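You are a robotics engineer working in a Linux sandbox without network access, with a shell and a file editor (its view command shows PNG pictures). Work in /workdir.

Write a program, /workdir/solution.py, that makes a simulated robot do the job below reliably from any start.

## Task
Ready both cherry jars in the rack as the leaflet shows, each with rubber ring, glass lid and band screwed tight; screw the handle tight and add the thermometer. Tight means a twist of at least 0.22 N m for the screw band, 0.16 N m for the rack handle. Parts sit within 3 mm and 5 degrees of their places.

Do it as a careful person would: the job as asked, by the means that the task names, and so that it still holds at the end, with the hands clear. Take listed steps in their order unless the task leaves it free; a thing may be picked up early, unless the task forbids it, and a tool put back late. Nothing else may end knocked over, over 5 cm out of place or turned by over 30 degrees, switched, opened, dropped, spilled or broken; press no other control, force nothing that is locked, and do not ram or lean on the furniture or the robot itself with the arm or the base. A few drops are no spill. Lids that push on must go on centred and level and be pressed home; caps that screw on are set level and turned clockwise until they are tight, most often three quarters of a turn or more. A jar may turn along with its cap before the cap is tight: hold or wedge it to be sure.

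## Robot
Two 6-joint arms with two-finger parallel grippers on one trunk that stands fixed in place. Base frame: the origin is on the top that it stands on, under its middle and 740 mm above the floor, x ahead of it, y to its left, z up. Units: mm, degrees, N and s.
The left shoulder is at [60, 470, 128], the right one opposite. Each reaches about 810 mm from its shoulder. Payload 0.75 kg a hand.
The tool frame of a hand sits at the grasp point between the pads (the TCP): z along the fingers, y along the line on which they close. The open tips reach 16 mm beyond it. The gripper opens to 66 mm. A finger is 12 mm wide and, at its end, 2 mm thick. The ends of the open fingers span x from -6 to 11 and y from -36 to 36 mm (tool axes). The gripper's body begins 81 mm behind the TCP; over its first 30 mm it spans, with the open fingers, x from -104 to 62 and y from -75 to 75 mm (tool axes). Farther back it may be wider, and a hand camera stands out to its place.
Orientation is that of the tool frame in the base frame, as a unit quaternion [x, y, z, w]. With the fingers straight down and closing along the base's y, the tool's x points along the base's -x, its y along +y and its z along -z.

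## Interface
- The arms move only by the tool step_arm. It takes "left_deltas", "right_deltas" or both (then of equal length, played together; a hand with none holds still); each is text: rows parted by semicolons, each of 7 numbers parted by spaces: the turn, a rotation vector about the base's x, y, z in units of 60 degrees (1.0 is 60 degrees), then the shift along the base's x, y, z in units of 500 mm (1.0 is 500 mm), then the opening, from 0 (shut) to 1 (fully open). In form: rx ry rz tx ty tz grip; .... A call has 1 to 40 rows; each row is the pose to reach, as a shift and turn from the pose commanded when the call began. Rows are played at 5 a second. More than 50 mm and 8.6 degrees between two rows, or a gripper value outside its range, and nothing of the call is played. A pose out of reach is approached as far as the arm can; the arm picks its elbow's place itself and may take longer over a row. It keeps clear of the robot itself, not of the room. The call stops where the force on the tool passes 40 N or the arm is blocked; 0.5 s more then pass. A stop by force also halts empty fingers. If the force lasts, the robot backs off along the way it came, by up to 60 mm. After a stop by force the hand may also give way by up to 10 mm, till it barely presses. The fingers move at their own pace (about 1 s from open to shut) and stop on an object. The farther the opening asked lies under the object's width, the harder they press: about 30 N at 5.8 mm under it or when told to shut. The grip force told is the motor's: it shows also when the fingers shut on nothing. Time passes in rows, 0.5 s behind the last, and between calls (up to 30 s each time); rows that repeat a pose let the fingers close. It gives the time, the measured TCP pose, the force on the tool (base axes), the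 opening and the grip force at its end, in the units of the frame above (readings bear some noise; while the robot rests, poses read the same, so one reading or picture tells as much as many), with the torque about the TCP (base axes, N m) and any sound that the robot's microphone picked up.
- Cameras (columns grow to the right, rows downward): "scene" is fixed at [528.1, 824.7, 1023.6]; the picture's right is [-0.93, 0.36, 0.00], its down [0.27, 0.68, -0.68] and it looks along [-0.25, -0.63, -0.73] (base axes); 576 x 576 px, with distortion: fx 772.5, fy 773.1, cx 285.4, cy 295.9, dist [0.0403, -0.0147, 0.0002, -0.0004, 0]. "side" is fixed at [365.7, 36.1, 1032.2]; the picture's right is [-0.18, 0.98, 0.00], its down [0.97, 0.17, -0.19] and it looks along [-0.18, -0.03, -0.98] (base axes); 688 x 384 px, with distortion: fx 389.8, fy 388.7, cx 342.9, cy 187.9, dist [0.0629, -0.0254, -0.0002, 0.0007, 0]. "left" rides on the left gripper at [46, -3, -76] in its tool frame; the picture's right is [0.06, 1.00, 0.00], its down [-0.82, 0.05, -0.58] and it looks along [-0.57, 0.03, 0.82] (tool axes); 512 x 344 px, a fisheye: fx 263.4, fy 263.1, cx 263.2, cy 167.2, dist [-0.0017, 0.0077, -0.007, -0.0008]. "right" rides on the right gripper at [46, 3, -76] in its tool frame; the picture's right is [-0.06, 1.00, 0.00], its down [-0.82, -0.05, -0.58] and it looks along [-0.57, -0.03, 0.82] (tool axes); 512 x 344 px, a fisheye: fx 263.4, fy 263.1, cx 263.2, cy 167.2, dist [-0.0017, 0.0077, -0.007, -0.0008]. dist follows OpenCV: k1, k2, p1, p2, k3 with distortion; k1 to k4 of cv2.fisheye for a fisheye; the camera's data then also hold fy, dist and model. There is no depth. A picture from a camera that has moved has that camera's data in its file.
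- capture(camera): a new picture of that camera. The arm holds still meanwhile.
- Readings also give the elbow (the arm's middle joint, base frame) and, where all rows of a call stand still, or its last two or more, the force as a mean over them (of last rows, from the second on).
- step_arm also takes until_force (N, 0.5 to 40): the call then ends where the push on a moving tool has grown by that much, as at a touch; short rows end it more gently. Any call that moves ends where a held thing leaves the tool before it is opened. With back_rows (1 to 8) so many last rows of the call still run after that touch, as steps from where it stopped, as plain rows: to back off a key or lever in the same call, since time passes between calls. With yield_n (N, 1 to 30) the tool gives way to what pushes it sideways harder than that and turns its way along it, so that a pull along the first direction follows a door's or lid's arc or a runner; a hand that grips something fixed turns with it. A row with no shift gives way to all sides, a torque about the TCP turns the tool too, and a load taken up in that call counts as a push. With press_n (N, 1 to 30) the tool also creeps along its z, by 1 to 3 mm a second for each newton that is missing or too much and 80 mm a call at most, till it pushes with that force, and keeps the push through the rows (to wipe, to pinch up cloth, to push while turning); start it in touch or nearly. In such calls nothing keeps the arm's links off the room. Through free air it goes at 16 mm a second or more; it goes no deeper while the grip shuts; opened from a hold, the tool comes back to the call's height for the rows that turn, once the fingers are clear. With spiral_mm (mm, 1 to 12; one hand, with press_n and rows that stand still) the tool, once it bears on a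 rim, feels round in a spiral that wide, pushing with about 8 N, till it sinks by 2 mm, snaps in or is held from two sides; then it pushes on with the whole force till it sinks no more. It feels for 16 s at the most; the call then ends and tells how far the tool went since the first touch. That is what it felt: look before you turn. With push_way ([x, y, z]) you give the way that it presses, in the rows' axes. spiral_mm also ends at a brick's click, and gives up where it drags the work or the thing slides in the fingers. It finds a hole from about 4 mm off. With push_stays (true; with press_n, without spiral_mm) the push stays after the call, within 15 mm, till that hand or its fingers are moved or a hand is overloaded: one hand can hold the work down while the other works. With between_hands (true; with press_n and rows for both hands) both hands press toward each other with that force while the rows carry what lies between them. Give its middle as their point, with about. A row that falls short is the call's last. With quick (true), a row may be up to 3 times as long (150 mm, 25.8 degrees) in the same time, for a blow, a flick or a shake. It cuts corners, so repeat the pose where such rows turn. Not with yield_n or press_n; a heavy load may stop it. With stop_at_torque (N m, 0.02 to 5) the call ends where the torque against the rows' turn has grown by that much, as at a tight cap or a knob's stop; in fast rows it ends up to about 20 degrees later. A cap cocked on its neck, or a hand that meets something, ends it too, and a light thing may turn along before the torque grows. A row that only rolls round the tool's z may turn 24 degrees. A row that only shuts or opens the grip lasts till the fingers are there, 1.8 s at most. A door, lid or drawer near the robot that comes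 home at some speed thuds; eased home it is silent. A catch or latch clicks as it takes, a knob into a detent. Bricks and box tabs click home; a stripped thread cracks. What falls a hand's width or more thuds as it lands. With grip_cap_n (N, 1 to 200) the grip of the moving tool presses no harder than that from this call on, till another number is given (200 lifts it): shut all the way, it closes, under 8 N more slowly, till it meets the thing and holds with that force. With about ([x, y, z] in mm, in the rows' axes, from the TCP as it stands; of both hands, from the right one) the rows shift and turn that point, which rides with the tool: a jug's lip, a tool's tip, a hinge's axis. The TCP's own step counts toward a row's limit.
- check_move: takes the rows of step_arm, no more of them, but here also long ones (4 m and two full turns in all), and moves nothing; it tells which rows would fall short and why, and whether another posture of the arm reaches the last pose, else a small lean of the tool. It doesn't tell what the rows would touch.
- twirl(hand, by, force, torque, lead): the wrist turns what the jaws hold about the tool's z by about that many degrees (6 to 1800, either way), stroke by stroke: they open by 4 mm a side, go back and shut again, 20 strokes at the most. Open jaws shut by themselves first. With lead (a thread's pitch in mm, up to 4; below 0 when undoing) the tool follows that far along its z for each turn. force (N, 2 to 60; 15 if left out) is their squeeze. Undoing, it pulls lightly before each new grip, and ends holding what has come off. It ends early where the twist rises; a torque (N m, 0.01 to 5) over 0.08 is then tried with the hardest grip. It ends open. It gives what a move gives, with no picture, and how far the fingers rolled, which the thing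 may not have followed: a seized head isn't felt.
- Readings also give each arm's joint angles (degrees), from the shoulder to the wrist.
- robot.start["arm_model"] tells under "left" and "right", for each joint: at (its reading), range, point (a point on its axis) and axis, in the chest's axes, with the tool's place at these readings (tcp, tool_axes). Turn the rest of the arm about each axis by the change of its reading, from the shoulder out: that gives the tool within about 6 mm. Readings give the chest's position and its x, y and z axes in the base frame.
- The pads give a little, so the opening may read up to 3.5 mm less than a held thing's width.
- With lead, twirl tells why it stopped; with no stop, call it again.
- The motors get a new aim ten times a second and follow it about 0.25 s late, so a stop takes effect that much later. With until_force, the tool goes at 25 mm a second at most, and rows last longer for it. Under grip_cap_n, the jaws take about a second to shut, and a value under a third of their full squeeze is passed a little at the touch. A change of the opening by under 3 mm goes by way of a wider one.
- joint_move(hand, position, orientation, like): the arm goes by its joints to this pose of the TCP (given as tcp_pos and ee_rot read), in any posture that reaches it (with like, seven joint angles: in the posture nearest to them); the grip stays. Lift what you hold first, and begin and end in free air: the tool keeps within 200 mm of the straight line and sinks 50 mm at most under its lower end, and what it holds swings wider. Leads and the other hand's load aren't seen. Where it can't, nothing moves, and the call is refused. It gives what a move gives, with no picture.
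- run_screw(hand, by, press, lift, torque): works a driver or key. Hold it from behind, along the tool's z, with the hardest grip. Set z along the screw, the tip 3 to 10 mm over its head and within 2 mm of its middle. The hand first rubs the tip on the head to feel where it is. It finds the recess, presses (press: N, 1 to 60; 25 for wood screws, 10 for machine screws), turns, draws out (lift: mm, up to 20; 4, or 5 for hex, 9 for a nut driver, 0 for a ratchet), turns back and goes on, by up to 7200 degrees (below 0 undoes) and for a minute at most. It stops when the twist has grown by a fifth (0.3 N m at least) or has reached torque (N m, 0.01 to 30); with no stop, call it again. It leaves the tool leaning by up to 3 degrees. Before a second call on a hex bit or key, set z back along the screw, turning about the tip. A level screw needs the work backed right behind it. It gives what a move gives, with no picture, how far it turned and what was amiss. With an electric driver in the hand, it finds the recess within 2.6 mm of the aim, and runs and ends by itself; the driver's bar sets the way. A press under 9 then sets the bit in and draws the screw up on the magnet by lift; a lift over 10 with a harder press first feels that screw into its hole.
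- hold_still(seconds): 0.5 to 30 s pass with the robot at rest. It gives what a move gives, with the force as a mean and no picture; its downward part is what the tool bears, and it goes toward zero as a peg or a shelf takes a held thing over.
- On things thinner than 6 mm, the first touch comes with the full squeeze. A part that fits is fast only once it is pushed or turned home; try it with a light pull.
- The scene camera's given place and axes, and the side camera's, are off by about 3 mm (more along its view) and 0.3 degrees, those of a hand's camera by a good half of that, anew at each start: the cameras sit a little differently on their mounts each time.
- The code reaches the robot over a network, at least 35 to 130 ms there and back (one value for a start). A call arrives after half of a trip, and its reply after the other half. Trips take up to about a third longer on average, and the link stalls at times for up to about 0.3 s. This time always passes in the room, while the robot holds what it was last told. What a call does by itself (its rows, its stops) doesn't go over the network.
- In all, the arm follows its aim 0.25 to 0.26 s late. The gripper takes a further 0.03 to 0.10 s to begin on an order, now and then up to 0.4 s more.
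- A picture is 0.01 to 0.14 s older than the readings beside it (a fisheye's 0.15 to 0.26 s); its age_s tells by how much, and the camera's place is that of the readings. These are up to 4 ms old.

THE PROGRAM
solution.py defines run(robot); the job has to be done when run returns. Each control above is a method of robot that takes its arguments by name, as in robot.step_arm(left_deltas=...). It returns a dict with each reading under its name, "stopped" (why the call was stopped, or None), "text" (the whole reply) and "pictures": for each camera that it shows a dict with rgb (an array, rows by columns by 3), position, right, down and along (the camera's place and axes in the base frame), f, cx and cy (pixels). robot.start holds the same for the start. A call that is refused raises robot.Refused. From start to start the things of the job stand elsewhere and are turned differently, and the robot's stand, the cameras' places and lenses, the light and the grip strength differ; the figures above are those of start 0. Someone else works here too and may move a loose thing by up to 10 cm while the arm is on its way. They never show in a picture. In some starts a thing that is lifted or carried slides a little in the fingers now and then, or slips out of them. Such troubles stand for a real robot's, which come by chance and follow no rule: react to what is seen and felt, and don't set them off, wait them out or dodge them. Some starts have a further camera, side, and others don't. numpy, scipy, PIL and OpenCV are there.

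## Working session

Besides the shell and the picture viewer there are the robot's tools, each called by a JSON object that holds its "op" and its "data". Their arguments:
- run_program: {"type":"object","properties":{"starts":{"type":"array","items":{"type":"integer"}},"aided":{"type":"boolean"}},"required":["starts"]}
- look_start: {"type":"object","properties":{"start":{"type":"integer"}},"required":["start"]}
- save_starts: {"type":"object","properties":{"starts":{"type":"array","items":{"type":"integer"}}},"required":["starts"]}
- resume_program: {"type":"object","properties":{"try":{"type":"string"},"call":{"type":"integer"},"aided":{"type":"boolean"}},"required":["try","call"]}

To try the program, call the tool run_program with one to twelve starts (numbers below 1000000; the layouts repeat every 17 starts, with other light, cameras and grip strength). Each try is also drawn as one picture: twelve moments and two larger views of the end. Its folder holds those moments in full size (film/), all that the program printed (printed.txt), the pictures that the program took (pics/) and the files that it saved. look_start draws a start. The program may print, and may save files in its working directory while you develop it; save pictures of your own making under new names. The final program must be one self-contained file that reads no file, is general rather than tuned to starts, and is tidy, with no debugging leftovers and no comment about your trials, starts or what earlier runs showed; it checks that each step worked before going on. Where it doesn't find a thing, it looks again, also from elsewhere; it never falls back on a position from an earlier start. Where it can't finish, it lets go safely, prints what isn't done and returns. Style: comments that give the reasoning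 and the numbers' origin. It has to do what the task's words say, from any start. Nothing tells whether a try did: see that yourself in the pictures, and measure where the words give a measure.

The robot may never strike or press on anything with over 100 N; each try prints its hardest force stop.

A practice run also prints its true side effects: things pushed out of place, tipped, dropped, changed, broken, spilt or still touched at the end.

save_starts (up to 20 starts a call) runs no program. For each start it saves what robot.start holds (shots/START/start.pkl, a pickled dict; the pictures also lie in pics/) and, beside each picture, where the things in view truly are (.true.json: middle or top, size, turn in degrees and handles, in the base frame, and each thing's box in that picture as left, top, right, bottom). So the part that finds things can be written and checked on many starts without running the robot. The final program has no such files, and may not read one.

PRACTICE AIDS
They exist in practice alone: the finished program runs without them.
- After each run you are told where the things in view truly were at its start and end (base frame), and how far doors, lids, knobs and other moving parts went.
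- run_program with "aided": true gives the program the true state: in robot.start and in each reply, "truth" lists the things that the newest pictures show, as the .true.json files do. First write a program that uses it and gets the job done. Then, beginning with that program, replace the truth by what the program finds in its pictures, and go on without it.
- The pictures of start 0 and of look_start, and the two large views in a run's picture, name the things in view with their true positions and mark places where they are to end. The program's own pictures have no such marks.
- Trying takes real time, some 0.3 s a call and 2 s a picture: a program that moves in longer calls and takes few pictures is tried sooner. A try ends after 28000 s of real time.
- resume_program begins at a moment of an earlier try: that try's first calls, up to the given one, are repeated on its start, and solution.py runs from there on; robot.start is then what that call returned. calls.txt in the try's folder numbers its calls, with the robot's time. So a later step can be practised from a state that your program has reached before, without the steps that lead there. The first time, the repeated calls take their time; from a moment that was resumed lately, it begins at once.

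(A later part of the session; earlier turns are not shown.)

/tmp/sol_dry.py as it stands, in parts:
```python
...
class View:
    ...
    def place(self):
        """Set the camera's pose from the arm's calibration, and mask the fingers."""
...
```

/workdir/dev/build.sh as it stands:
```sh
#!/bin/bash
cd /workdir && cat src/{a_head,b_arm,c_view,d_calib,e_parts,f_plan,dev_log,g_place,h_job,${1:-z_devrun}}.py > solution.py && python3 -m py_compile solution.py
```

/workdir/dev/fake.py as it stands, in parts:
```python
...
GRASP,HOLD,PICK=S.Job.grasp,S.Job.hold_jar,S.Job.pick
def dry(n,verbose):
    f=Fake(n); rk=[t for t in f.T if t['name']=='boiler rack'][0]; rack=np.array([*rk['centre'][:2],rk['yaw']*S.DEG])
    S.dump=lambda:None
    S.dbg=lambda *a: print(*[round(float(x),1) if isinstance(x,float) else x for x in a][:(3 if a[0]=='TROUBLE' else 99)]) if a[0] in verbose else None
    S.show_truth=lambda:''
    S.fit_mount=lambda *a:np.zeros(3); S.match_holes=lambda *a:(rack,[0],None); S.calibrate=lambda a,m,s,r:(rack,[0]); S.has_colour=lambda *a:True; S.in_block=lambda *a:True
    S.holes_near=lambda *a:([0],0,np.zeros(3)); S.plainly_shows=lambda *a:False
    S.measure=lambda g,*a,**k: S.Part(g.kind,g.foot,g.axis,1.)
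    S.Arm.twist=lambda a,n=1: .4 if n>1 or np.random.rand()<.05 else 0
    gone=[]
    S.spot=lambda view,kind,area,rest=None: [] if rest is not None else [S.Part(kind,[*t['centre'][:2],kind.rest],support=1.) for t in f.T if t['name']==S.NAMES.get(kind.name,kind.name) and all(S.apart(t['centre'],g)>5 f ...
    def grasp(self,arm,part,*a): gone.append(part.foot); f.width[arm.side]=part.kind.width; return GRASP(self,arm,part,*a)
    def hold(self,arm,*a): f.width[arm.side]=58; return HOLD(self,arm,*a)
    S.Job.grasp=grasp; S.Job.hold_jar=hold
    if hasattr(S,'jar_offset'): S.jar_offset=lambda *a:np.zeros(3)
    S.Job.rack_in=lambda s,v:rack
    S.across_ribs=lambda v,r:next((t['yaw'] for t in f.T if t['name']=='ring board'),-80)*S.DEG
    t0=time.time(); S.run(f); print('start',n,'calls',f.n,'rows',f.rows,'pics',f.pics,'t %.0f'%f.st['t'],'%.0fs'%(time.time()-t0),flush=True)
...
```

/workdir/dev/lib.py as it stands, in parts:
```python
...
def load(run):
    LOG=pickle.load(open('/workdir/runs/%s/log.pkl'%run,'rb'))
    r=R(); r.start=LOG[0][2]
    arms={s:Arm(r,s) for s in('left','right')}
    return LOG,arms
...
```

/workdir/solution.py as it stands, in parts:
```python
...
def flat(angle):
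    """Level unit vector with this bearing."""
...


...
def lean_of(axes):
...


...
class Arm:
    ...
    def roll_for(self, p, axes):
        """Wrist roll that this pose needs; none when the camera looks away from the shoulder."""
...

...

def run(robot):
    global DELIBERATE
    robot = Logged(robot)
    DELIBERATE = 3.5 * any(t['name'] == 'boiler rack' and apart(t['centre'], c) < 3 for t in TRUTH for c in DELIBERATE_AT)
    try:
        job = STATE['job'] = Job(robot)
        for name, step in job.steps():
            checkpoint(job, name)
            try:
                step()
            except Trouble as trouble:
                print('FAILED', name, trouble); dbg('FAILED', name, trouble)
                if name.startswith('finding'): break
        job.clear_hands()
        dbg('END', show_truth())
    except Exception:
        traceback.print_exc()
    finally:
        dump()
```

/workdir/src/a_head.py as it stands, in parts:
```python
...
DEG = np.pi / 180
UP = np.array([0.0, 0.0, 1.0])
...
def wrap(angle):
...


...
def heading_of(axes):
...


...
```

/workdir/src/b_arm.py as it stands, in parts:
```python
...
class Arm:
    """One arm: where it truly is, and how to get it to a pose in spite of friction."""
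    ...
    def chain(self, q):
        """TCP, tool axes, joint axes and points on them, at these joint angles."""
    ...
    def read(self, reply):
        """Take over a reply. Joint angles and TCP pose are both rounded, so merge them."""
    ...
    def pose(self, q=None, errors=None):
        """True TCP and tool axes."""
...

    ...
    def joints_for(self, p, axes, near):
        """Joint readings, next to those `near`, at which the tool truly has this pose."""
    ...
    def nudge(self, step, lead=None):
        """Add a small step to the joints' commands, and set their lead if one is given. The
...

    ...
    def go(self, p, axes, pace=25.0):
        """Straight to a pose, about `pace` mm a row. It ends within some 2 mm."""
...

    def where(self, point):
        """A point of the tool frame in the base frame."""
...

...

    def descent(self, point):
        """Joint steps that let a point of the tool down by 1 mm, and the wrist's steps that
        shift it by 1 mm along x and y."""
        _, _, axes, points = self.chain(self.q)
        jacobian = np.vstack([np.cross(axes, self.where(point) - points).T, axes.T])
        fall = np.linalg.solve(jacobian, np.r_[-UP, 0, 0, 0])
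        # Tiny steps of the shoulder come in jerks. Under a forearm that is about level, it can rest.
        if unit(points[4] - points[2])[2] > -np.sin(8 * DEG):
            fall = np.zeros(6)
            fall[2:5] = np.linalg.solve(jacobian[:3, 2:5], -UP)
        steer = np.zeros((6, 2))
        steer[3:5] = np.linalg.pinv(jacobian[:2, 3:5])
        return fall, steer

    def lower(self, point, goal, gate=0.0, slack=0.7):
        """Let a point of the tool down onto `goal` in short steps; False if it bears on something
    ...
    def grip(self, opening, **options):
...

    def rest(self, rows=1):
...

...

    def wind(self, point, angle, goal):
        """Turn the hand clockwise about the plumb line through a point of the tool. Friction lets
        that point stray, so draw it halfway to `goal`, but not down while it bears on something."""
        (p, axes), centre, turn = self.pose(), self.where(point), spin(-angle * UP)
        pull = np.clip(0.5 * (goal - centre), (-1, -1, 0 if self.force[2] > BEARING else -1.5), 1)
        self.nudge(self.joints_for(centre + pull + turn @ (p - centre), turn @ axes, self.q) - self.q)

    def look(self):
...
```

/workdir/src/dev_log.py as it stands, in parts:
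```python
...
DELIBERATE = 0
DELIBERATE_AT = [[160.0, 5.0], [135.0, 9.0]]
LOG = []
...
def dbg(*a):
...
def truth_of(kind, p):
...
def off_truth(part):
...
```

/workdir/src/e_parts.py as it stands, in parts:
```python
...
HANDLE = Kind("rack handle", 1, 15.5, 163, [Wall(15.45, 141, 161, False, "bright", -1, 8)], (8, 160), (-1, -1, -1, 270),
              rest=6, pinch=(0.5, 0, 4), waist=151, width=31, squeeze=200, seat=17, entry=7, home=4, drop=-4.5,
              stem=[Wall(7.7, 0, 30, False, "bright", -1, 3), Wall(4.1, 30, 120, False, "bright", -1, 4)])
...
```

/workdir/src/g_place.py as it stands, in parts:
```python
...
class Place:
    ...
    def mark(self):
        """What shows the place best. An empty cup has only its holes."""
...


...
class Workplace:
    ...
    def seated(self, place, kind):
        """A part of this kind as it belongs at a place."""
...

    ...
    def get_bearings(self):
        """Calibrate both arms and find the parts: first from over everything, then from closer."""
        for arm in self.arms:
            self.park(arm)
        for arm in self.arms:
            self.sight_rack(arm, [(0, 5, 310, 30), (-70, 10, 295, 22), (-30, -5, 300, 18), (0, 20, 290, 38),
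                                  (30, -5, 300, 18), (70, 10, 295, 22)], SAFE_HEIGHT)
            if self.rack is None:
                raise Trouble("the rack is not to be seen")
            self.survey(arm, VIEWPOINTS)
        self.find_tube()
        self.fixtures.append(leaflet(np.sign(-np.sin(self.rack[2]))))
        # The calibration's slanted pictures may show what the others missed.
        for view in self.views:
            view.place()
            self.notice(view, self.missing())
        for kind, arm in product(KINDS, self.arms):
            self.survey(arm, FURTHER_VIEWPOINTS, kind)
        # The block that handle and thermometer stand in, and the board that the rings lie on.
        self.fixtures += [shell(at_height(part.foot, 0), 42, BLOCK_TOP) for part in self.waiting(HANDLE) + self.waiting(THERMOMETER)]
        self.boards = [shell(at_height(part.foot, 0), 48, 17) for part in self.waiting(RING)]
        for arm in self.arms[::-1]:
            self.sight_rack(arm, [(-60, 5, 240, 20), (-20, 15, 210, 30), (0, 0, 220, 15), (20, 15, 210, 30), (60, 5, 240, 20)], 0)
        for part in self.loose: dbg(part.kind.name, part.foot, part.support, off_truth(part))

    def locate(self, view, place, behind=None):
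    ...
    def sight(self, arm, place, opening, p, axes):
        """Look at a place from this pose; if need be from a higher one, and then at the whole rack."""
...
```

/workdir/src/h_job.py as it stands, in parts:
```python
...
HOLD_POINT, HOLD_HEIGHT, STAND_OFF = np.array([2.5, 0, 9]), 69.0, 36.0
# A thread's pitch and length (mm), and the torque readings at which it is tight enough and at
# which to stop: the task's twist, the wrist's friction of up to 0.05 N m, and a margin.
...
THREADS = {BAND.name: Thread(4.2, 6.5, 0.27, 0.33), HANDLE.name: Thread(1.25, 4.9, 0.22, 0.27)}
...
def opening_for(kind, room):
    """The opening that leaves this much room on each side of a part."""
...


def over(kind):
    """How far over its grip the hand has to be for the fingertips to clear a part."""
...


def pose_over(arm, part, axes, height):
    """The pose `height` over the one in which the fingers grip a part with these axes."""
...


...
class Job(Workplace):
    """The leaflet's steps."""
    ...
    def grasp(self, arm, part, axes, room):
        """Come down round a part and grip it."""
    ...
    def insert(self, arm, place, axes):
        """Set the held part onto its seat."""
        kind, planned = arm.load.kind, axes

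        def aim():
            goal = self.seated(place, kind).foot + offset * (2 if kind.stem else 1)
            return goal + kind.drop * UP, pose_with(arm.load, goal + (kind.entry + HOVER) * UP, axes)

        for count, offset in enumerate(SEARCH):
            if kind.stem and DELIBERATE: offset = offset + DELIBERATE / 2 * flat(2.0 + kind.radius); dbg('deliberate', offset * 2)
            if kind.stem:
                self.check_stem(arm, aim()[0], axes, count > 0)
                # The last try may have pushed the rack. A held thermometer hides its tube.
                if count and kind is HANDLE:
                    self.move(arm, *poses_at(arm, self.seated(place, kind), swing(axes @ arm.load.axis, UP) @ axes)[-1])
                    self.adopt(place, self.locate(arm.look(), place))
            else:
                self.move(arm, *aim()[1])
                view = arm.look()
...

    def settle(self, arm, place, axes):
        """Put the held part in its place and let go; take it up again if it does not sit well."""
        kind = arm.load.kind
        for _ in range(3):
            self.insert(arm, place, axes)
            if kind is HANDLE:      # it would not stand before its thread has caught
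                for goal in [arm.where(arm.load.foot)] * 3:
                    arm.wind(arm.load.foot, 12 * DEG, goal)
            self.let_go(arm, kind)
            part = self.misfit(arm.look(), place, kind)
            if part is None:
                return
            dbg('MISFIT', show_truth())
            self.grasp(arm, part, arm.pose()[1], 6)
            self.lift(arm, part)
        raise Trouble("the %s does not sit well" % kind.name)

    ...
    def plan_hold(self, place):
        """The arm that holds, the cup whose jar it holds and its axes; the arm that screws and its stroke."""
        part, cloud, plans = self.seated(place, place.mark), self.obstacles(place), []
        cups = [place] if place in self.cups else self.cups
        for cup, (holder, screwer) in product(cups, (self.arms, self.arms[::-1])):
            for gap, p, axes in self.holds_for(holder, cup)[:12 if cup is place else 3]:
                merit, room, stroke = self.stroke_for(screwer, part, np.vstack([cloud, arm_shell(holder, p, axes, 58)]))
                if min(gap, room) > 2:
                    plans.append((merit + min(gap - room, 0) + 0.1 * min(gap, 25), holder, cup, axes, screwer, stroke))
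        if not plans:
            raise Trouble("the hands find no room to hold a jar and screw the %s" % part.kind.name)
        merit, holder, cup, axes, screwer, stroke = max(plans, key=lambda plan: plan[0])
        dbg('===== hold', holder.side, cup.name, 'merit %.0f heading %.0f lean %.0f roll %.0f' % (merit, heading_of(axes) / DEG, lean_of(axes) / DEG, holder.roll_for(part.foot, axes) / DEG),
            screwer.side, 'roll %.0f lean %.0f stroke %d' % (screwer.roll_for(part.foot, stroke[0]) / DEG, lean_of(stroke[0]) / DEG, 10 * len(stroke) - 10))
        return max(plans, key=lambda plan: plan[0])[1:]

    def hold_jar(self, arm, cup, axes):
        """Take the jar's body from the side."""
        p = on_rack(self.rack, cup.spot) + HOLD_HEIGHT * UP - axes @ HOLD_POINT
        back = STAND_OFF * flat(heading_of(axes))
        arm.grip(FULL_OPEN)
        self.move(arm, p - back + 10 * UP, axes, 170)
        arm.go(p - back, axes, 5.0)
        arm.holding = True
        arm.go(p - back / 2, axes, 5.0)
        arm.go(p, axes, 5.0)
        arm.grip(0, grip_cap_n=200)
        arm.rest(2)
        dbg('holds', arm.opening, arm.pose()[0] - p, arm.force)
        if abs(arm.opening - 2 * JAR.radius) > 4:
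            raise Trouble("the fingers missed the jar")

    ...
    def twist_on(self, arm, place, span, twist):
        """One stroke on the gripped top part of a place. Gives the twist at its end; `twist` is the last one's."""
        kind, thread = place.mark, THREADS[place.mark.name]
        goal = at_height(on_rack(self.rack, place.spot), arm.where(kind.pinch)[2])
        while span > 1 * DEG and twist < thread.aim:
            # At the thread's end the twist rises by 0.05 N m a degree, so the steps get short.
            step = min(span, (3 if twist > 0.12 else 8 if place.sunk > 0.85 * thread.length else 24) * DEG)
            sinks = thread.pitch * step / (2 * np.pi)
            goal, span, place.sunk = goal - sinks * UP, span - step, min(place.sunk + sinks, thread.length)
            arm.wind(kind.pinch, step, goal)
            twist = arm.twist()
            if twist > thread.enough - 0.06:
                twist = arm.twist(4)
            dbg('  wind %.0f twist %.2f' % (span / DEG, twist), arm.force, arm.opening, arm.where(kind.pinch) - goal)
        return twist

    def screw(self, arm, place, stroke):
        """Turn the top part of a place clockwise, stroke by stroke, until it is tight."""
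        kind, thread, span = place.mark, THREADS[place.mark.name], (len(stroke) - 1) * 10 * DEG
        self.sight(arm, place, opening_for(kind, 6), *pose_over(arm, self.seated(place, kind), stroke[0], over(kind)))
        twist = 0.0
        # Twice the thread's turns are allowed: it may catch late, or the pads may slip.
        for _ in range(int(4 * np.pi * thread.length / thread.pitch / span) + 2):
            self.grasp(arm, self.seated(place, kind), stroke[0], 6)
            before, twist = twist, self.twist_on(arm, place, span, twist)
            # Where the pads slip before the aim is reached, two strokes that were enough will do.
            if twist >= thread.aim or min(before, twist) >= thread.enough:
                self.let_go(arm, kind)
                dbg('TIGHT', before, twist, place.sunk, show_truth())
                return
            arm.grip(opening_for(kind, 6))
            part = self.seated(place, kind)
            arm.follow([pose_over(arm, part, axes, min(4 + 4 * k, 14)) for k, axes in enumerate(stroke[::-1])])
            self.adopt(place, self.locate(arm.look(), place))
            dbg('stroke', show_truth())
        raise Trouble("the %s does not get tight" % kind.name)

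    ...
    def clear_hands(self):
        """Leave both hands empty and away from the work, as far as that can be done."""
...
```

```bash
cd /workdir; cp -r src src_old_0130; cat dev/ed.py; python3 - <<'E'
import sys; sys.path.insert(0,'dev')
from ed import *
A='/workdir/src/b_arm.py'; J='/workdir/src/h_job.py'
def sub(f,a,b):
    s=open(f).read(); assert s.count(a)==1,(s.count(a),a); open(f,'w').write(s.replace(a,b))
sub(A,'''    def descent(self, point):
        """Joint steps that let a point of the tool down by 1 mm, and the wrist's steps that
        shift it by 1 mm along x and y."""
        _, _, axes, points = self.chain(self.q)
        jacobian = np.vstack([np.cross(axes, self.where(point) - points).T, axes.T])
        fall =''','''    def jacobian_at(self, point):
        """How each joint shifts a point of the tool, and turns the tool."""
        _, _, axes, points = self.chain(self.q)
        return np.vstack([np.cross(axes, self.where(point) - points).T, axes.T])

    def descent(self, point):
        """Joint steps that let a point of the tool down by 1 mm, and the wrist's steps that
        shift it by 1 mm along x and y."""
        jacobian, points = self.jacobian_at(point), self.chain(self.q)[3]
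        fall =''')
sub(A,'''    def wind(self, point, angle, goal):''','''    def wind(self, point, angle, goal, shoulder_rests=False):''')
sub(A,'''        self.nudge(self.joints_for(centre + pull + turn @ (p - centre), turn @ axes, self.q) - self.q)
''','''        step = self.joints_for(centre + pull + turn @ (p - centre), turn @ axes, self.q) - self.q
        if shoulder_rests:
            # The shoulder sticks in its play while the elbow follows, which can raise the hand by
            # several mm. Tipping the hand about the point by a fraction of a degree does its work instead.
            jacobian = self.jacobian_at(point)
            tip = np.linalg.solve(jacobian, np.r_[0, 0, 0, jacobian[3:, 1]])
            step -= tip * step[1] / tip[1]
        self.nudge(step)
''')
sub(J,'''    def settle(self, arm, place, axes):''','''    def start_thread(self, arm):
        """Turn the handle on its stud, for it does not stand before its thread has caught. That takes
        up to a tenth of a turn, and only what is turned with the handle down on its seat counts."""
        foot = arm.load.foot
        seat, steps = arm.where(foot), 0
        for _ in range(7):
            arm.wind(foot, 12 * DEG, seat, shoulder_rests=True)
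            steps += 1
            dbg('catch', arm.where(foot) - seat, arm.force, truth_of(HANDLE, seat))
            if arm.where(foot)[2] > seat[2] + 1.5:
                arm.lower(foot, seat + HANDLE.drop * UP)
                steps = 0
            if steps == 3:
                return

    def settle(self, arm, place, axes):''')
sub(J,'''            if kind is HANDLE:      # it would not stand before its thread has caught
                for goal in [arm.where(arm.load.foot)] * 3:
                    arm.wind(arm.load.foot, 12 * DEG, goal)
''','''            if kind is HANDLE:
                self.start_thread(arm)
''')
sub(J,'''        arm.go(p, axes, 5.0)
        arm.grip(0, grip_cap_n=200)
        arm.rest(2)
''','''        for _ in range(4):      # the hand that screws has only a few mm of room over this one
            arm.go(p, axes, 5.0)
            dbg('approach', arm.pose()[0] - p, arm.lead)
            if abs(arm.pose()[0][2] - p[2]) < 2.5:
                break
        # A joint at the edge of its play creeps on when it is shaken, and would lift the jar.
        arm.nudge(np.zeros(6), RESTING)
        arm.grip(0, grip_cap_n=200)
        arm.rest(2)
''')
sub(J,'''# A thread's pitch''','''RESTING = np.array([0, 0.3, 0.3, 0, 0, 0])    # its joints' leads: mid-play, shoulder and elbow a little downward
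# A thread's pitch''')
sub(J,'''        kind, thread, span = place.mark, THREADS[place.mark.name], (len(stroke) - 1) * 10 * DEG
        self.sight(arm, place, opening_for(kind, 6), *pose_over(arm, self.seated(place, kind), stroke[0], over(kind)))
        twist = 0.0
        # Twice the thread's turns are allowed: it may catch late, or the pads may slip.
        for _ in range(int(4 * np.pi * thread.length / thread.pitch / span) + 2):
            self.grasp(arm, self.seated(place, kind), stroke[0], 6)
            before, twist = twist, self.twist_on(arm, place, span, twist)
''','''        kind, thread = place.mark, THREADS[place.mark.name]
        self.sight(arm, place, opening_for(kind, 6), *pose_over(arm, self.seated(place, kind), stroke[0], over(kind)))
        # Twice the thread's turns are allowed: it may catch late, or the pads may slip.
        twist, allowed = 0.0, 4 * np.pi * thread.length / thread.pitch
        while allowed > 0 and len(stroke) > 3:
            span = (len(stroke) - 1) * 10 * DEG
            self.grasp(arm, self.seated(place, kind), stroke[0], 6)
            before, twist, allowed = twist, self.twist_on(arm, place, span, twist), allowed - span
            # A twist long before the thread's end, or with much torque across the axis (friction makes
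            # up to 0.4 N m), means that the hand has met something. Further strokes stop short of that.
            if twist >= thread.enough and (place.sunk < 0.85 * thread.length or np.hypot(*arm.torque[:2]) > 0.6):
                met = np.argmin([abs(wrap(heading_of(axes) - heading_of(arm.pose()[1]))) for axes in stroke])
                dbg('BLOCKED', twist, arm.torque, place.sunk, met, len(stroke))
                twist, stroke = 0.0, stroke[:max(met - 1, 1)]
''')
E
sed -n '/def screw/,/def tighten/p' src/h_job.py
```

```text
def sub(path, old, new):
    path='/workdir/src/'+path; s = open(path).read()
    assert s.count(old) == 1, (path, old, s.count(old))
    open(path, 'w').write(s.replace(old, new))
def between(path, a, b, new):
    path='/workdir/src/'+path; s = open(path).read(); i = s.index(a); j = s.index(b, i) if b else len(s)
    open(path, 'w').write(s[:i] + new + s[j:])
    def screw(self, arm, place, stroke):
        """Turn the top part of a place clockwise, stroke by stroke, until it is tight."""
        kind, thread = place.mark, THREADS[place.mark.name]
        self.sight(arm, place, opening_for(kind, 6), *pose_over(arm, self.seated(place, kind), stroke[0], over(kind)))
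        # Twice the thread's turns are allowed: it may catch late, or the pads may slip.
        twist, allowed = 0.0, 4 * np.pi * thread.length / thread.pitch
        while allowed > 0 and len(stroke) > 3:
            span = (len(stroke) - 1) * 10 * DEG
            self.grasp(arm, self.seated(place, kind), stroke[0], 6)
            before, twist, allowed = twist, self.twist_on(arm, place, span, twist), allowed - span
            # A twist long before the thread's end, or with much torque across the axis (friction makes
            # up to 0.4 N m), means that the hand has met something. Further strokes stop short of that.
            if twist >= thread.enough and (place.sunk < 0.85 * thread.length or np.hypot(*arm.torque[:2]) > 0.6):
                met = np.argmin([abs(wrap(heading_of(axes) - heading_of(arm.pose()[1]))) for axes in stroke])
                dbg('BLOCKED', twist, arm.torque, place.sunk, met, len(stroke))
                twist, stroke = 0.0, stroke[:max(met - 1, 1)]
            # Where the pads slip before the aim is reached, two strokes that were enough will do.
            if twist >= thread.aim or min(before, twist) >= thread.enough:
                self.let_go(arm, kind)
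                dbg('TIGHT', before, twist, place.sunk, show_truth())
                return
            arm.grip(opening_for(kind, 6))
            part = self.seated(place, kind)
            arm.follow([pose_over(arm, part, axes, min(4 + 4 * k, 14)) for k, axes in enumerate(stroke[::-1])])
            self.adopt(place, self.locate(arm.look(), place))
            dbg('stroke', show_truth())
        raise Trouble("the %s does not get tight" % kind.name)

    def tighten(self, place):
```

```bash
cd /workdir; python3 - <<'E'
def sub(f,a,b):
    s=open(f).read(); assert s.count(a)==1,(s.count(a),a); open(f,'w').write(s.replace(a,b))
sub('dev/fake.py','''    S.Arm.twist=lambda a,n=1: .4 if n>1 or np.random.rand()<.05 else 0
''','''    S.Arm.twist=lambda a,n=1: .4 if NOW[0].sunk>=S.THREADS[NOW[0].mark.name].length or (BLOCK and np.random.rand()<.03) else 0
    def twist_on(self,arm,place,*a): NOW[0]=place; return TWIST(self,arm,place,*a)
    S.Job.twist_on=twist_on
''')
sub('dev/fake.py','''def dry(n,verbose):''','''TWIST,NOW,BLOCK=S.Job.twist_on,[None],'BLOCKED' in ''.join(sys.argv)
def dry(n,verbose):''')
sub('src/dev_log.py','DELIBERATE_AT = [[160.0, 5.0], [135.0, 9.0]]','DELIBERATE_AT = []')
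E
dev/build.sh; (OMP_NUM_THREADS=1 timeout 400 python3 dev/fake.py 'TROUBLE,FAILED,catch,approach,TIGHT' 7 3 > /tmp/f1.txt 2>&1 & OMP_NUM_THREADS=1 timeout 400 python3 dev/fake.py 'TROUBLE,FAILED,BLOCKED,catch,TIGHT' 13 12 > /tmp/f2.txt 2>&1; wait); cut -c1-130 /tmp/f1.txt /tmp/f2.txt; cat src/c_view.py src/d_calib.py
```

```text
approach [-0.02  0.   -0.04] [ 1.    1.   -1.    1.   -1.    0.62]
TIGHT 0 0.4 6.5 
approach [0.05 0.02 0.28] [ 1.   -0.92  1.    1.   -1.   -1.05]
TIGHT 0 0.4 6.5 
catch [-0.48 -0.03  0.11] [-0.5 -0.1 -1.1] ([52.0, 183.0, 88.0], [6.0, 169.0], 0, 109.0)
catch [-0.02 -0.59  0.28] [-0.5 -0.1 -1.1] ([52.0, 183.0, 88.0], [6.0, 169.0], 0, 109.0)
catch [ 0.32 -1.54  0.33] [-0.5 -0.1 -1.1] ([52.0, 183.0, 88.0], [6.0, 169.0], 0, 109.0)
approach [-0.02  0.   -0.04] [ 1.    1.   -1.    1.   -1.    0.62]
TIGHT 0 0.4 4.9 
start 7 calls 871 rows 4407 pics 114 t 1448 62s
approach [-0.18  0.17 -0.61] [ 1.    0.85 -1.    1.   -1.   -0.85]
TIGHT 0 0.4 6.5 
approach [-0.03  0.13 -0.54] [ 1. -1.  1.  1. -1. -1.]
TIGHT 0 0.4 6.5 
catch [-0.04  0.19 -0.55] [-1.  -0.3  0.5] ([52.0, 132.0, 88.0], [6.0, 169.0], 0, 117.0)
catch [ 0.11  0.4  -1.03] [-1.  -0.3  0.5] ([52.0, 132.0, 88.0], [6.0, 169.0], 0, 117.0)
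catch [-0.15  0.47 -1.4 ] [-1.  -0.3  0.5] ([52.0, 132.0, 88.0], [6.0, 169.0], 0, 117.0)
approach [-0.18  0.17 -0.61] [ 1.    0.85 -1.    1.   -1.   -0.85]
TIGHT 0 0.4 4.9 
start 3 calls 841 rows 4284 pics 113 t 1403 36s
TIGHT 0 0.4 6.5 
TIGHT 0 0.4 6.5 
catch [-0.21  0.2  -0.51] [0.6 0.4 0.1] ([50.0, 189.0, 88.0], [6.0, 169.0], 0, 97.0)
catch [-0.62  0.3  -0.94] [0.6 0.4 0.1] ([50.0, 189.0, 88.0], [6.0, 169.0], 0, 97.0)
catch [-0.75  0.47 -1.29] [0.6 0.4 0.1] ([50.0, 189.0, 88.0], [6.0, 169.0], 0, 97.0)
TIGHT 0 0.4 4.9 
start 13 calls 803 rows 4212 pics 107 t 1364 55s
TIGHT 0 0.4 6.5 
TIGHT 0 0.4 6.5 
catch [-0.06 -0.07  0.05] [ 0.  -0.3 -0.1] ([206.0, -198.0, 88.0], [6.0, 169.0], 0, -59.0)
catch [-0.13 -0.12  0.09] [ 0.  -0.3 -0.1] ([206.0, -198.0, 88.0], [6.0, 169.0], 0, -59.0)
catch [-0.14  0.05  0.13] [ 0.  -0.3 -0.1] ([206.0, -198.0, 88.0], [6.0, 169.0], 0, -59.0)
TIGHT 0 0.4 4.9 
start 12 calls 881 rows 4474 pics 114 t 1467 62s

# ---------------------------------------------------------------- pictures

# Colour mixes (R, G, B) in which a part stands out from the grey table and the wood.
CHANNELS = {"green": (-1, 1, 0), "orange": (1, -1.3, 0), "yellow": (0.5, 0.5, -1),
            "red": (1, -0.6, -0.4), "bright": (0.33, 0.34, 0.33)}


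class View:
    """A picture of a hand camera, with the arm's state when it was taken."""

    def __init__(self, picture, arm):
        self.arm, self.q = arm, arm.q.copy()
        self.opening = arm.opening
        self.focal = np.array([picture["f"], picture["fy"]])
        self.centre = np.array([picture["cx"], picture["cy"]])
        self.dist = np.array(picture["dist"])[:4]
        self.shape = picture["rgb"].shape[:2]
        self.channels = {}
        self.place()
        # The table is grey: scaling by it takes out the light's colour and strength.
        rgb = picture["rgb"].astype(np.float32)
        top = rgb.max(2)
        grey = self.clear & (top > 60) & (top - rgb.min(2) < 0.2 * top)
        self.rgb = rgb * (150 / np.median(rgb[grey], axis=0) if grey.sum() > 500 else 1)

    def place(self):
        """Set the camera's pose from the arm's calibration, and mask the fingers."""
        self.p, self.axes = self.arm.camera(self.q)
        self.tcp, self.tool = self.arm.pose(self.q)
        hidden = np.zeros(self.shape, np.uint8)
        # A finger's outline (tool frame; y from its pad outward), back to the picture's edge.
        outline = np.array([[19, 90, -24], [18, 20, -24], [9, 2, 15], [9, 0, 15], [-1, 0, 15],
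                            [-14, 0, -60], [-14, 0, -110], [-14, 90, -110]], float)
        outline = np.vstack([np.linspace(a, b, 6) for a, b in zip(outline, outline[1:])])
        for side in (-1, 1):
            points = (outline + [0, self.opening / 2, 0]) * [1, side, 1]
            cv2.fillPoly(hidden, [np.int32(np.round(self.project(self.tcp + points @ self.tool.T)))], 1)
        self.clear = cv2.dilate(hidden, np.ones((7, 7), np.uint8)) == 0

    def stretch(self, angle):
        """The fisheye's image radius per unit of angle from its axis."""
        k, square = self.dist, angle * angle
        return 1 + square * (k[0] + square * (k[1] + square * (k[2] + square * k[3])))

    def project(self, points, pose=None):
        p, axes = pose or (self.p, self.axes)
        v = (points - p) @ axes
        radius = np.hypot(v[..., 0], v[..., 1]) + 1e-9
        angle = np.minimum(np.arctan2(radius, v[..., 2]), 1.5)
        return v[..., :2] * (angle * self.stretch(angle) / radius)[..., None] * self.focal + self.centre

    def on_plane(self, pixels, z):
        """Where the rays of these pixels meet the level plane at height z."""
        xy = (pixels - self.centre) / self.focal
        radius = np.linalg.norm(xy, axis=-1) + 1e-9
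        angle = radius
        for _ in range(5):
            angle = radius / self.stretch(angle)
        rays = np.concatenate([xy * (np.sin(angle) / radius)[..., None], np.cos(angle)[..., None]], -1) @ self.axes.T
        return self.p + rays * ((z - self.p[2]) / np.minimum(rays[..., 2], -1e-3))[..., None]

    def channel(self, name):
        if name not in self.channels:
            self.channels[name] = cv2.GaussianBlur(np.float32(self.rgb @ CHANNELS[name]), (0, 0), 0.8)
        return self.channels[name]

    def sample(self, name, pixels):
        return map_coordinates(self.channel(name), [pixels[..., 1], pixels[..., 0]], order=1, mode="nearest")

    def shows(self, pixels, fingers=False):
        """Which of these pixels lie in the picture, and beside the fingers unless those are meant."""
        height, width = self.shape
        u, v = np.round(pixels[..., 0]).astype(int), np.round(pixels[..., 1]).astype(int)
        inside = (u > 2) & (u < width - 3) & (v > 2) & (v < height - 3)
        return inside if fingers else inside & self.clear[np.clip(v, 0, height - 1), np.clip(u, 0, width - 1)]

    def edges(self, name, pixels, normals, window, sign):
        """Steepest fall (sign 1), rise (-1) or either (0) of a channel within `window` pixels
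        along each normal: its offset, and its slope per pixel (0 where there is none)."""
        steps = np.arange(-window - 0.5, window + 0.75, 0.5)
        profile = self.sample(name, pixels[:, None] + steps[:, None] * normals[:, None])
        slope = profile[:, :-2] - profile[:, 2:]
        slope = slope * sign if sign else abs(slope)
        k = np.clip(slope.argmax(1), 1, slope.shape[1] - 2)
        before, peak, after = (slope[np.arange(len(k)), k + i] for i in (-1, 0, 1))
        offset = steps[k + 1] + 0.25 * (before - after) / np.minimum(before - 2 * peak + after, -1e-6)
        real = (peak >= before) & (peak >= after)
        return np.where(real, offset, 0), np.where(real, peak, 0)

    def across(self, points, tangents):
        """Pixels of points on a line, and the line's normals in the picture."""
        pixels = self.project(points)
        along = unit(self.project(points + 0.1 * tangents) - pixels)
        return pixels, np.stack([along[:, 1], -along[:, 0]], 1)

    def dark_spots(self):
        """Middles of the small, round, dark spots."""
        grey = self.channel("bright")
        around = cv2.morphologyEx(grey, cv2.MORPH_CLOSE, cv2.getStructuringElement(cv2.MORPH_ELLIPSE, (19, 19)))
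        darkness = 1 - (grey + 4) / (around + 4)
        _, labels, stats, middles = cv2.connectedComponentsWithStats(np.uint8(darkness > 0.33))
        spots = []
        for label, (x, y, w, h, area) in enumerate(stats):
            corners = np.array([[x, y], [x + w, y + h], [x + w, y], [x, y + h]])
            if 4 <= area <= 260 and area > 0.58 * w * h and max(w, h) <= 2.3 * min(w, h) and self.shows(corners).all():
                box = np.s_[y - 2:y + h + 2, x - 2:x + w + 2]
                weight = np.clip(darkness[box] - 0.15, 0, None) * cv2.dilate(np.uint8(labels[box] == label), None)
                weight = np.minimum(weight, 0.8 * weight.max())
                spots.append([(weight * grid).sum() / weight.sum() for grid in np.mgrid[box][::-1]])
        return np.array(spots).reshape(-1, 2)


def solve_robustly(residuals, x, prior, spread, rounds=3):
    """Gauss-Newton with a Gaussian prior. Residuals come in standard deviations; large ones
    count little (Cauchy weights). Gives the solution and its covariance."""
    for _ in range(rounds):
        r = residuals(x)
        jacobian = np.stack([(residuals(x + step) - r) / 1e-4 for step in np.diag(spread * 1e-4)], 1)
        weight = 1 / (1 + (r / 2) ** 2)
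        normal = jacobian.T @ (jacobian * weight[:, None]) + np.eye(len(x))
        x = x - spread * np.linalg.solve(normal, jacobian.T @ (weight * r) + (x - prior) / spread)
    return x, np.linalg.inv(normal) * np.outer(spread, spread)


# ---------------------------------------------------------------- rack and calibration

# The rack's own frame: x along it, the origin under the stud.
RACK_FLOOR = 8.0
CUP_SPACING = 66.0
# Seven drain holes in each cup: one in the middle and six on a circle.
HOLES = np.array([[side * CUP_SPACING, 0, RACK_FLOOR] + radius * flat(k * 60 * DEG)
                  for side in (1, -1) for k, radius in enumerate([0] + [18.15] * 6)])


def on_rack(rack, points):
    """Points of the rack's frame in the base frame; rack is (x, y, bearing)."""
    return np.asarray(points, float) @ spin(UP * rack[2]).T + at_height(rack, 0)


def holes_near(view, rack, reach):
    """Match the view's dark spots to holes that lie within `reach` mm of where `rack` puts them:
    (holes' numbers, their pixels, their common offset), or None."""
    pixels = view.dark_spots()
    offsets = (view.on_plane(pixels, RACK_FLOOR)[:, None] - on_rack(rack, HOLES))[..., :2] @ [1, 1j]
    best = max(offsets[abs(offsets) < reach], key=lambda offset: np.exp(-abs(offsets - offset) ** 2 / 4).sum(), default=None)
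    if best is None:
        return None
    spots, numbers = np.nonzero(abs(offsets - best) < 2.5)
    mean = offsets[spots, numbers].mean()
    return (numbers, pixels[spots], np.array([mean.real, mean.imag, 0])) if len(spots) >= 5 else None


def match_holes(view, known=None):
    """Find the rack by its holes, wherever it stands: (rack, holes' numbers, their pixels).
    Both ends look alike: the rack is taken to point the same way as the `known` one."""
    pixels = view.dark_spots()
    spots = view.on_plane(pixels, RACK_FLOOR)[:, :2] @ [1, 1j]
    model = HOLES[:, :2] @ [1, 1j]
    best, found = 7.5, None   # more than one cup's worth of holes
    # Try each pair of spots as the cups' middles; an uncalibrated camera misjudges size by 15 %.
    for i, j in zip(*np.nonzero(np.triu(abs(abs(spots[:, None] - spots) / (2 * CUP_SPACING) - 1) < 0.15))):
        scale = (spots[i] - spots[j]) / (2 * CUP_SPACING)
        if known is not None and np.cos(np.angle(scale) - known[2]) < 0:
            scale = -scale
        middle = (spots[i] + spots[j]) / 2
        gaps = abs((middle + scale * model)[:, None] - spots)
        score = np.exp(-(gaps.min(1) / 3.5) ** 2).sum()
        if score > best:
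            numbers = np.nonzero(gaps.min(1) < 4)[0]
            best = score
            found = np.array([middle.real, middle.imag, np.angle(scale)]), numbers, pixels[gaps.argmin(1)[numbers]]
    return found


def finger_lines():
    """Points and tangents (tool frame) on three edges of each fully open finger."""
    half = FULL_OPEN / 2
    lines = [((-2, half, 10), (-8.6, half, -28), 16), ((6.5, half, 15), (1.5, half, 15), 5),
             ((9.7, half + 3.8, 11), (15.4, half + 16.7, -17.8), 16)]
    points = [np.linspace(a, b, n) * [1, side, 1] for a, b, n in lines for side in (1, -1)]
    return np.vstack(points), np.vstack([np.tile(unit(p[-1] - p[0]), (len(p), 1)) for p in points])


def fit_mount(arm, views):
    """How the camera is shifted on its mount, from the outline of the open fingers."""
    points, tangents = finger_lines()
    for window in (12, 6, 3, 2):
        seen = []
        for view in views:
            view.place()
            world = view.tcp + points @ view.tool.T
            pixels, normals = view.across(world, tangents @ view.tool.T)
            offset, slope = view.edges("bright", pixels, normals, window, 0)
            keep = slope > 12
            seen.append((view, world[keep], (pixels + offset[:, None] * normals)[keep], normals[keep]))
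        now = arm.errors[9:12].copy()

        def residuals(shift):
            return np.hstack([((view.project(world - view.tool @ (shift - now)) - pixels) * normals).sum(1)
                              for view, world, pixels, normals in seen]) / (0.2 * window)

        arm.errors[9:12] = solve_robustly(residuals, now, np.zeros(3), ERROR_SPREAD[9:12])[0]
    return arm.errors[9:12].copy()


def calibrate(arms, mounts, sightings, rack):
    """Fit the arms' errors and the rack's place to all sightings of its holes.
    Gives the rack and the mean pixel error of each sighting."""
    prior = np.r_[np.hstack([np.r_[np.zeros(9), mounts.get(arm, np.zeros(3)), np.zeros(3)] for arm in arms]), rack]
    spread = np.r_[np.tile(np.r_[ERROR_SPREAD[:9], [0.4] * 3, ERROR_SPREAD[12:]], len(arms)), 50, 50, 0.3]
    known = {}

    def misses(x):
        holes = on_rack(x[-3:], HOLES)
        result = []
        for view, numbers, pixels in sightings:
            errors = x[15 * arms.index(view.arm):][:15]
            key = (id(view), errors.tobytes())
            if key not in known:
                known[key] = view.arm.camera(view.q, errors)
            result.append(view.project(holes[numbers], known[key]) - pixels)
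        return result

    x = np.r_[np.hstack([arm.errors for arm in arms]), rack]
    for noise in (10, 2, 0.4):
        x = solve_robustly(lambda y: np.vstack(misses(y)).ravel() / noise, x, prior, spread, 2)[0]
    for k, arm in enumerate(arms):
        arm.errors = x[15 * k:15 * k + 15]
    return x[-3:], [np.linalg.norm(m, axis=1).mean() for m in misses(x)]
```

```bash
cd /workdir; python3 - <<'E'
def sub(f,a,b):
    s=open(f).read(); assert s.count(a)==1,(s.count(a),a); open(f,'w').write(s.replace(a,b))
J='src/h_job.py'
sub(J,'''            if kind.stem and DELIBERATE: offset = offset + DELIBERATE / 2 * flat(2.0 + kind.radius); dbg('deliberate', offset * 2)
''','')
sub(J,'''        merit, holder, cup, axes, screwer, stroke = max(plans, key=lambda plan: plan[0])
        dbg('===== hold', holder.side, cup.name, 'merit %.0f heading %.0f lean %.0f roll %.0f' % (merit, heading_of(axes) / DEG, lean_of(axes) / DEG, holder.roll_for(part.foot, axes) / DEG),
            screwer.side, 'roll %.0f lean %.0f stroke %d' % (screwer.roll_for(part.foot, stroke[0]) / DEG, lean_of(stroke[0]) / DEG, 10 * len(stroke) - 10))
''','''        dbg_hold(part, *max(plans, key=lambda plan: plan[0]))
''')
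sub('src/g_place.py','''        for part in self.loose: dbg(part.kind.name, part.foot, part.support, off_truth(part))
''','''        dbg_loose(self.loose)
''')
open('src/dev_log.py','a').write('''def dbg_loose(loose):
    for part in loose: dbg(part.kind.name, part.foot, part.support, off_truth(part))
def dbg_hold(part, merit, holder, cup, axes, screwer, stroke):
    dbg('===== hold', holder.side, cup.name, 'merit %.0f heading %.0f lean %.0f roll %.0f' % (merit, heading_of(axes) / DEG, lean_of(axes) / DEG, holder.roll_for(part.foot, axes) / DEG),
        screwer.side, 'roll %.0f lean %.0f stroke %d' % (screwer.roll_for(part.foot, stroke[0]) / DEG, lean_of(stroke[0]) / DEG, 10 * len(stroke) - 10))
''')
open('src/z_run.py','w').write('''

def run(robot):
    job = Job(robot)
    steps = job.steps()
    for done, (_, step) in enumerate(steps):
        try:
            step()
        except Exception as trouble:    # whatever it was, the hands still have to get clear
            print("Stopping, because %s." % trouble)
            print("Not done: %s." % "; ".join(name for name, _ in steps[done:]))
            break
    else:
        print("Both jars are closed tight in the rack, the handle is tight and the thermometer is in its tube.")
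    job.clear_hands()
''')
open('dev/final.py','w').write('''import re,ast,sys
src=''.join(open('/workdir/src/%s.py'%n).read() for n in 'a_head b_arm c_view d_calib e_parts f_plan g_place h_job z_run'.split())
out=''.join(l for l in src.splitlines(True) if not re.match(r'\\s*(dbg\\w*|checkpoint)\\(',l))
out=re.sub(r'\\n{4,}','\\n\\n\\n',out)
ast.parse(out)
assert not re.search(r'dbg|checkpoint|truth|DELIBERATE|pickle',out)
open(sys.argv[1] if len(sys.argv)>1 else '/workdir/solution.py','w').write(out)
print(out.count('\\n'),'lines; longest',max(map(len,out.splitlines())))
''')
E
python3 dev/final.py /tmp/final.py; python3 -m pyflakes /tmp/final.py 2>&1 | head; python3 - <<'E'
import ast,re,collections
s=open('/tmp/final.py').read(); t=ast.parse(s)
words=collections.Counter(re.findall(r'\w+',re.sub(r'#.*','',s)))
for n in ast.walk(t):
    if isinstance(n,(ast.FunctionDef,ast.ClassDef)) and words[n.name]<2: print('unused def',n.name)
    if isinstance(n,ast.FunctionDef):
        st={x.id for x in ast.walk(n) if isinstance(x,ast.Name) and isinstance(x.ctx,ast.Store)}|{a.arg for a in n.args.args}
        ld={x.id for x in ast.walk(n) if isinstance(x,ast.Name) and isinstance(x.ctx,ast.Load)}
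        if st-ld-{'_','self'}: print('unused in',n.name,st-ld-{'_','self'})
for n in t.body:
    if isinstance(n,ast.Assign):
        for x in ast.walk(n.targets[0]):
            if isinstance(x,ast.Name) and words[x.id]<2: print('unused const',x.id)
E
dev/build.sh
```

```text
1775 lines; longest 140
python3.13: No module named pyflakes
unused def run
unused in dark_spots {'middles'}
```

```bash
cd /workdir; sed -i 's/_, labels, stats, middles = cv2/_, labels, stats, _ = cv2/' src/c_view.py; dev/build.sh
```

```text
(no output)
```

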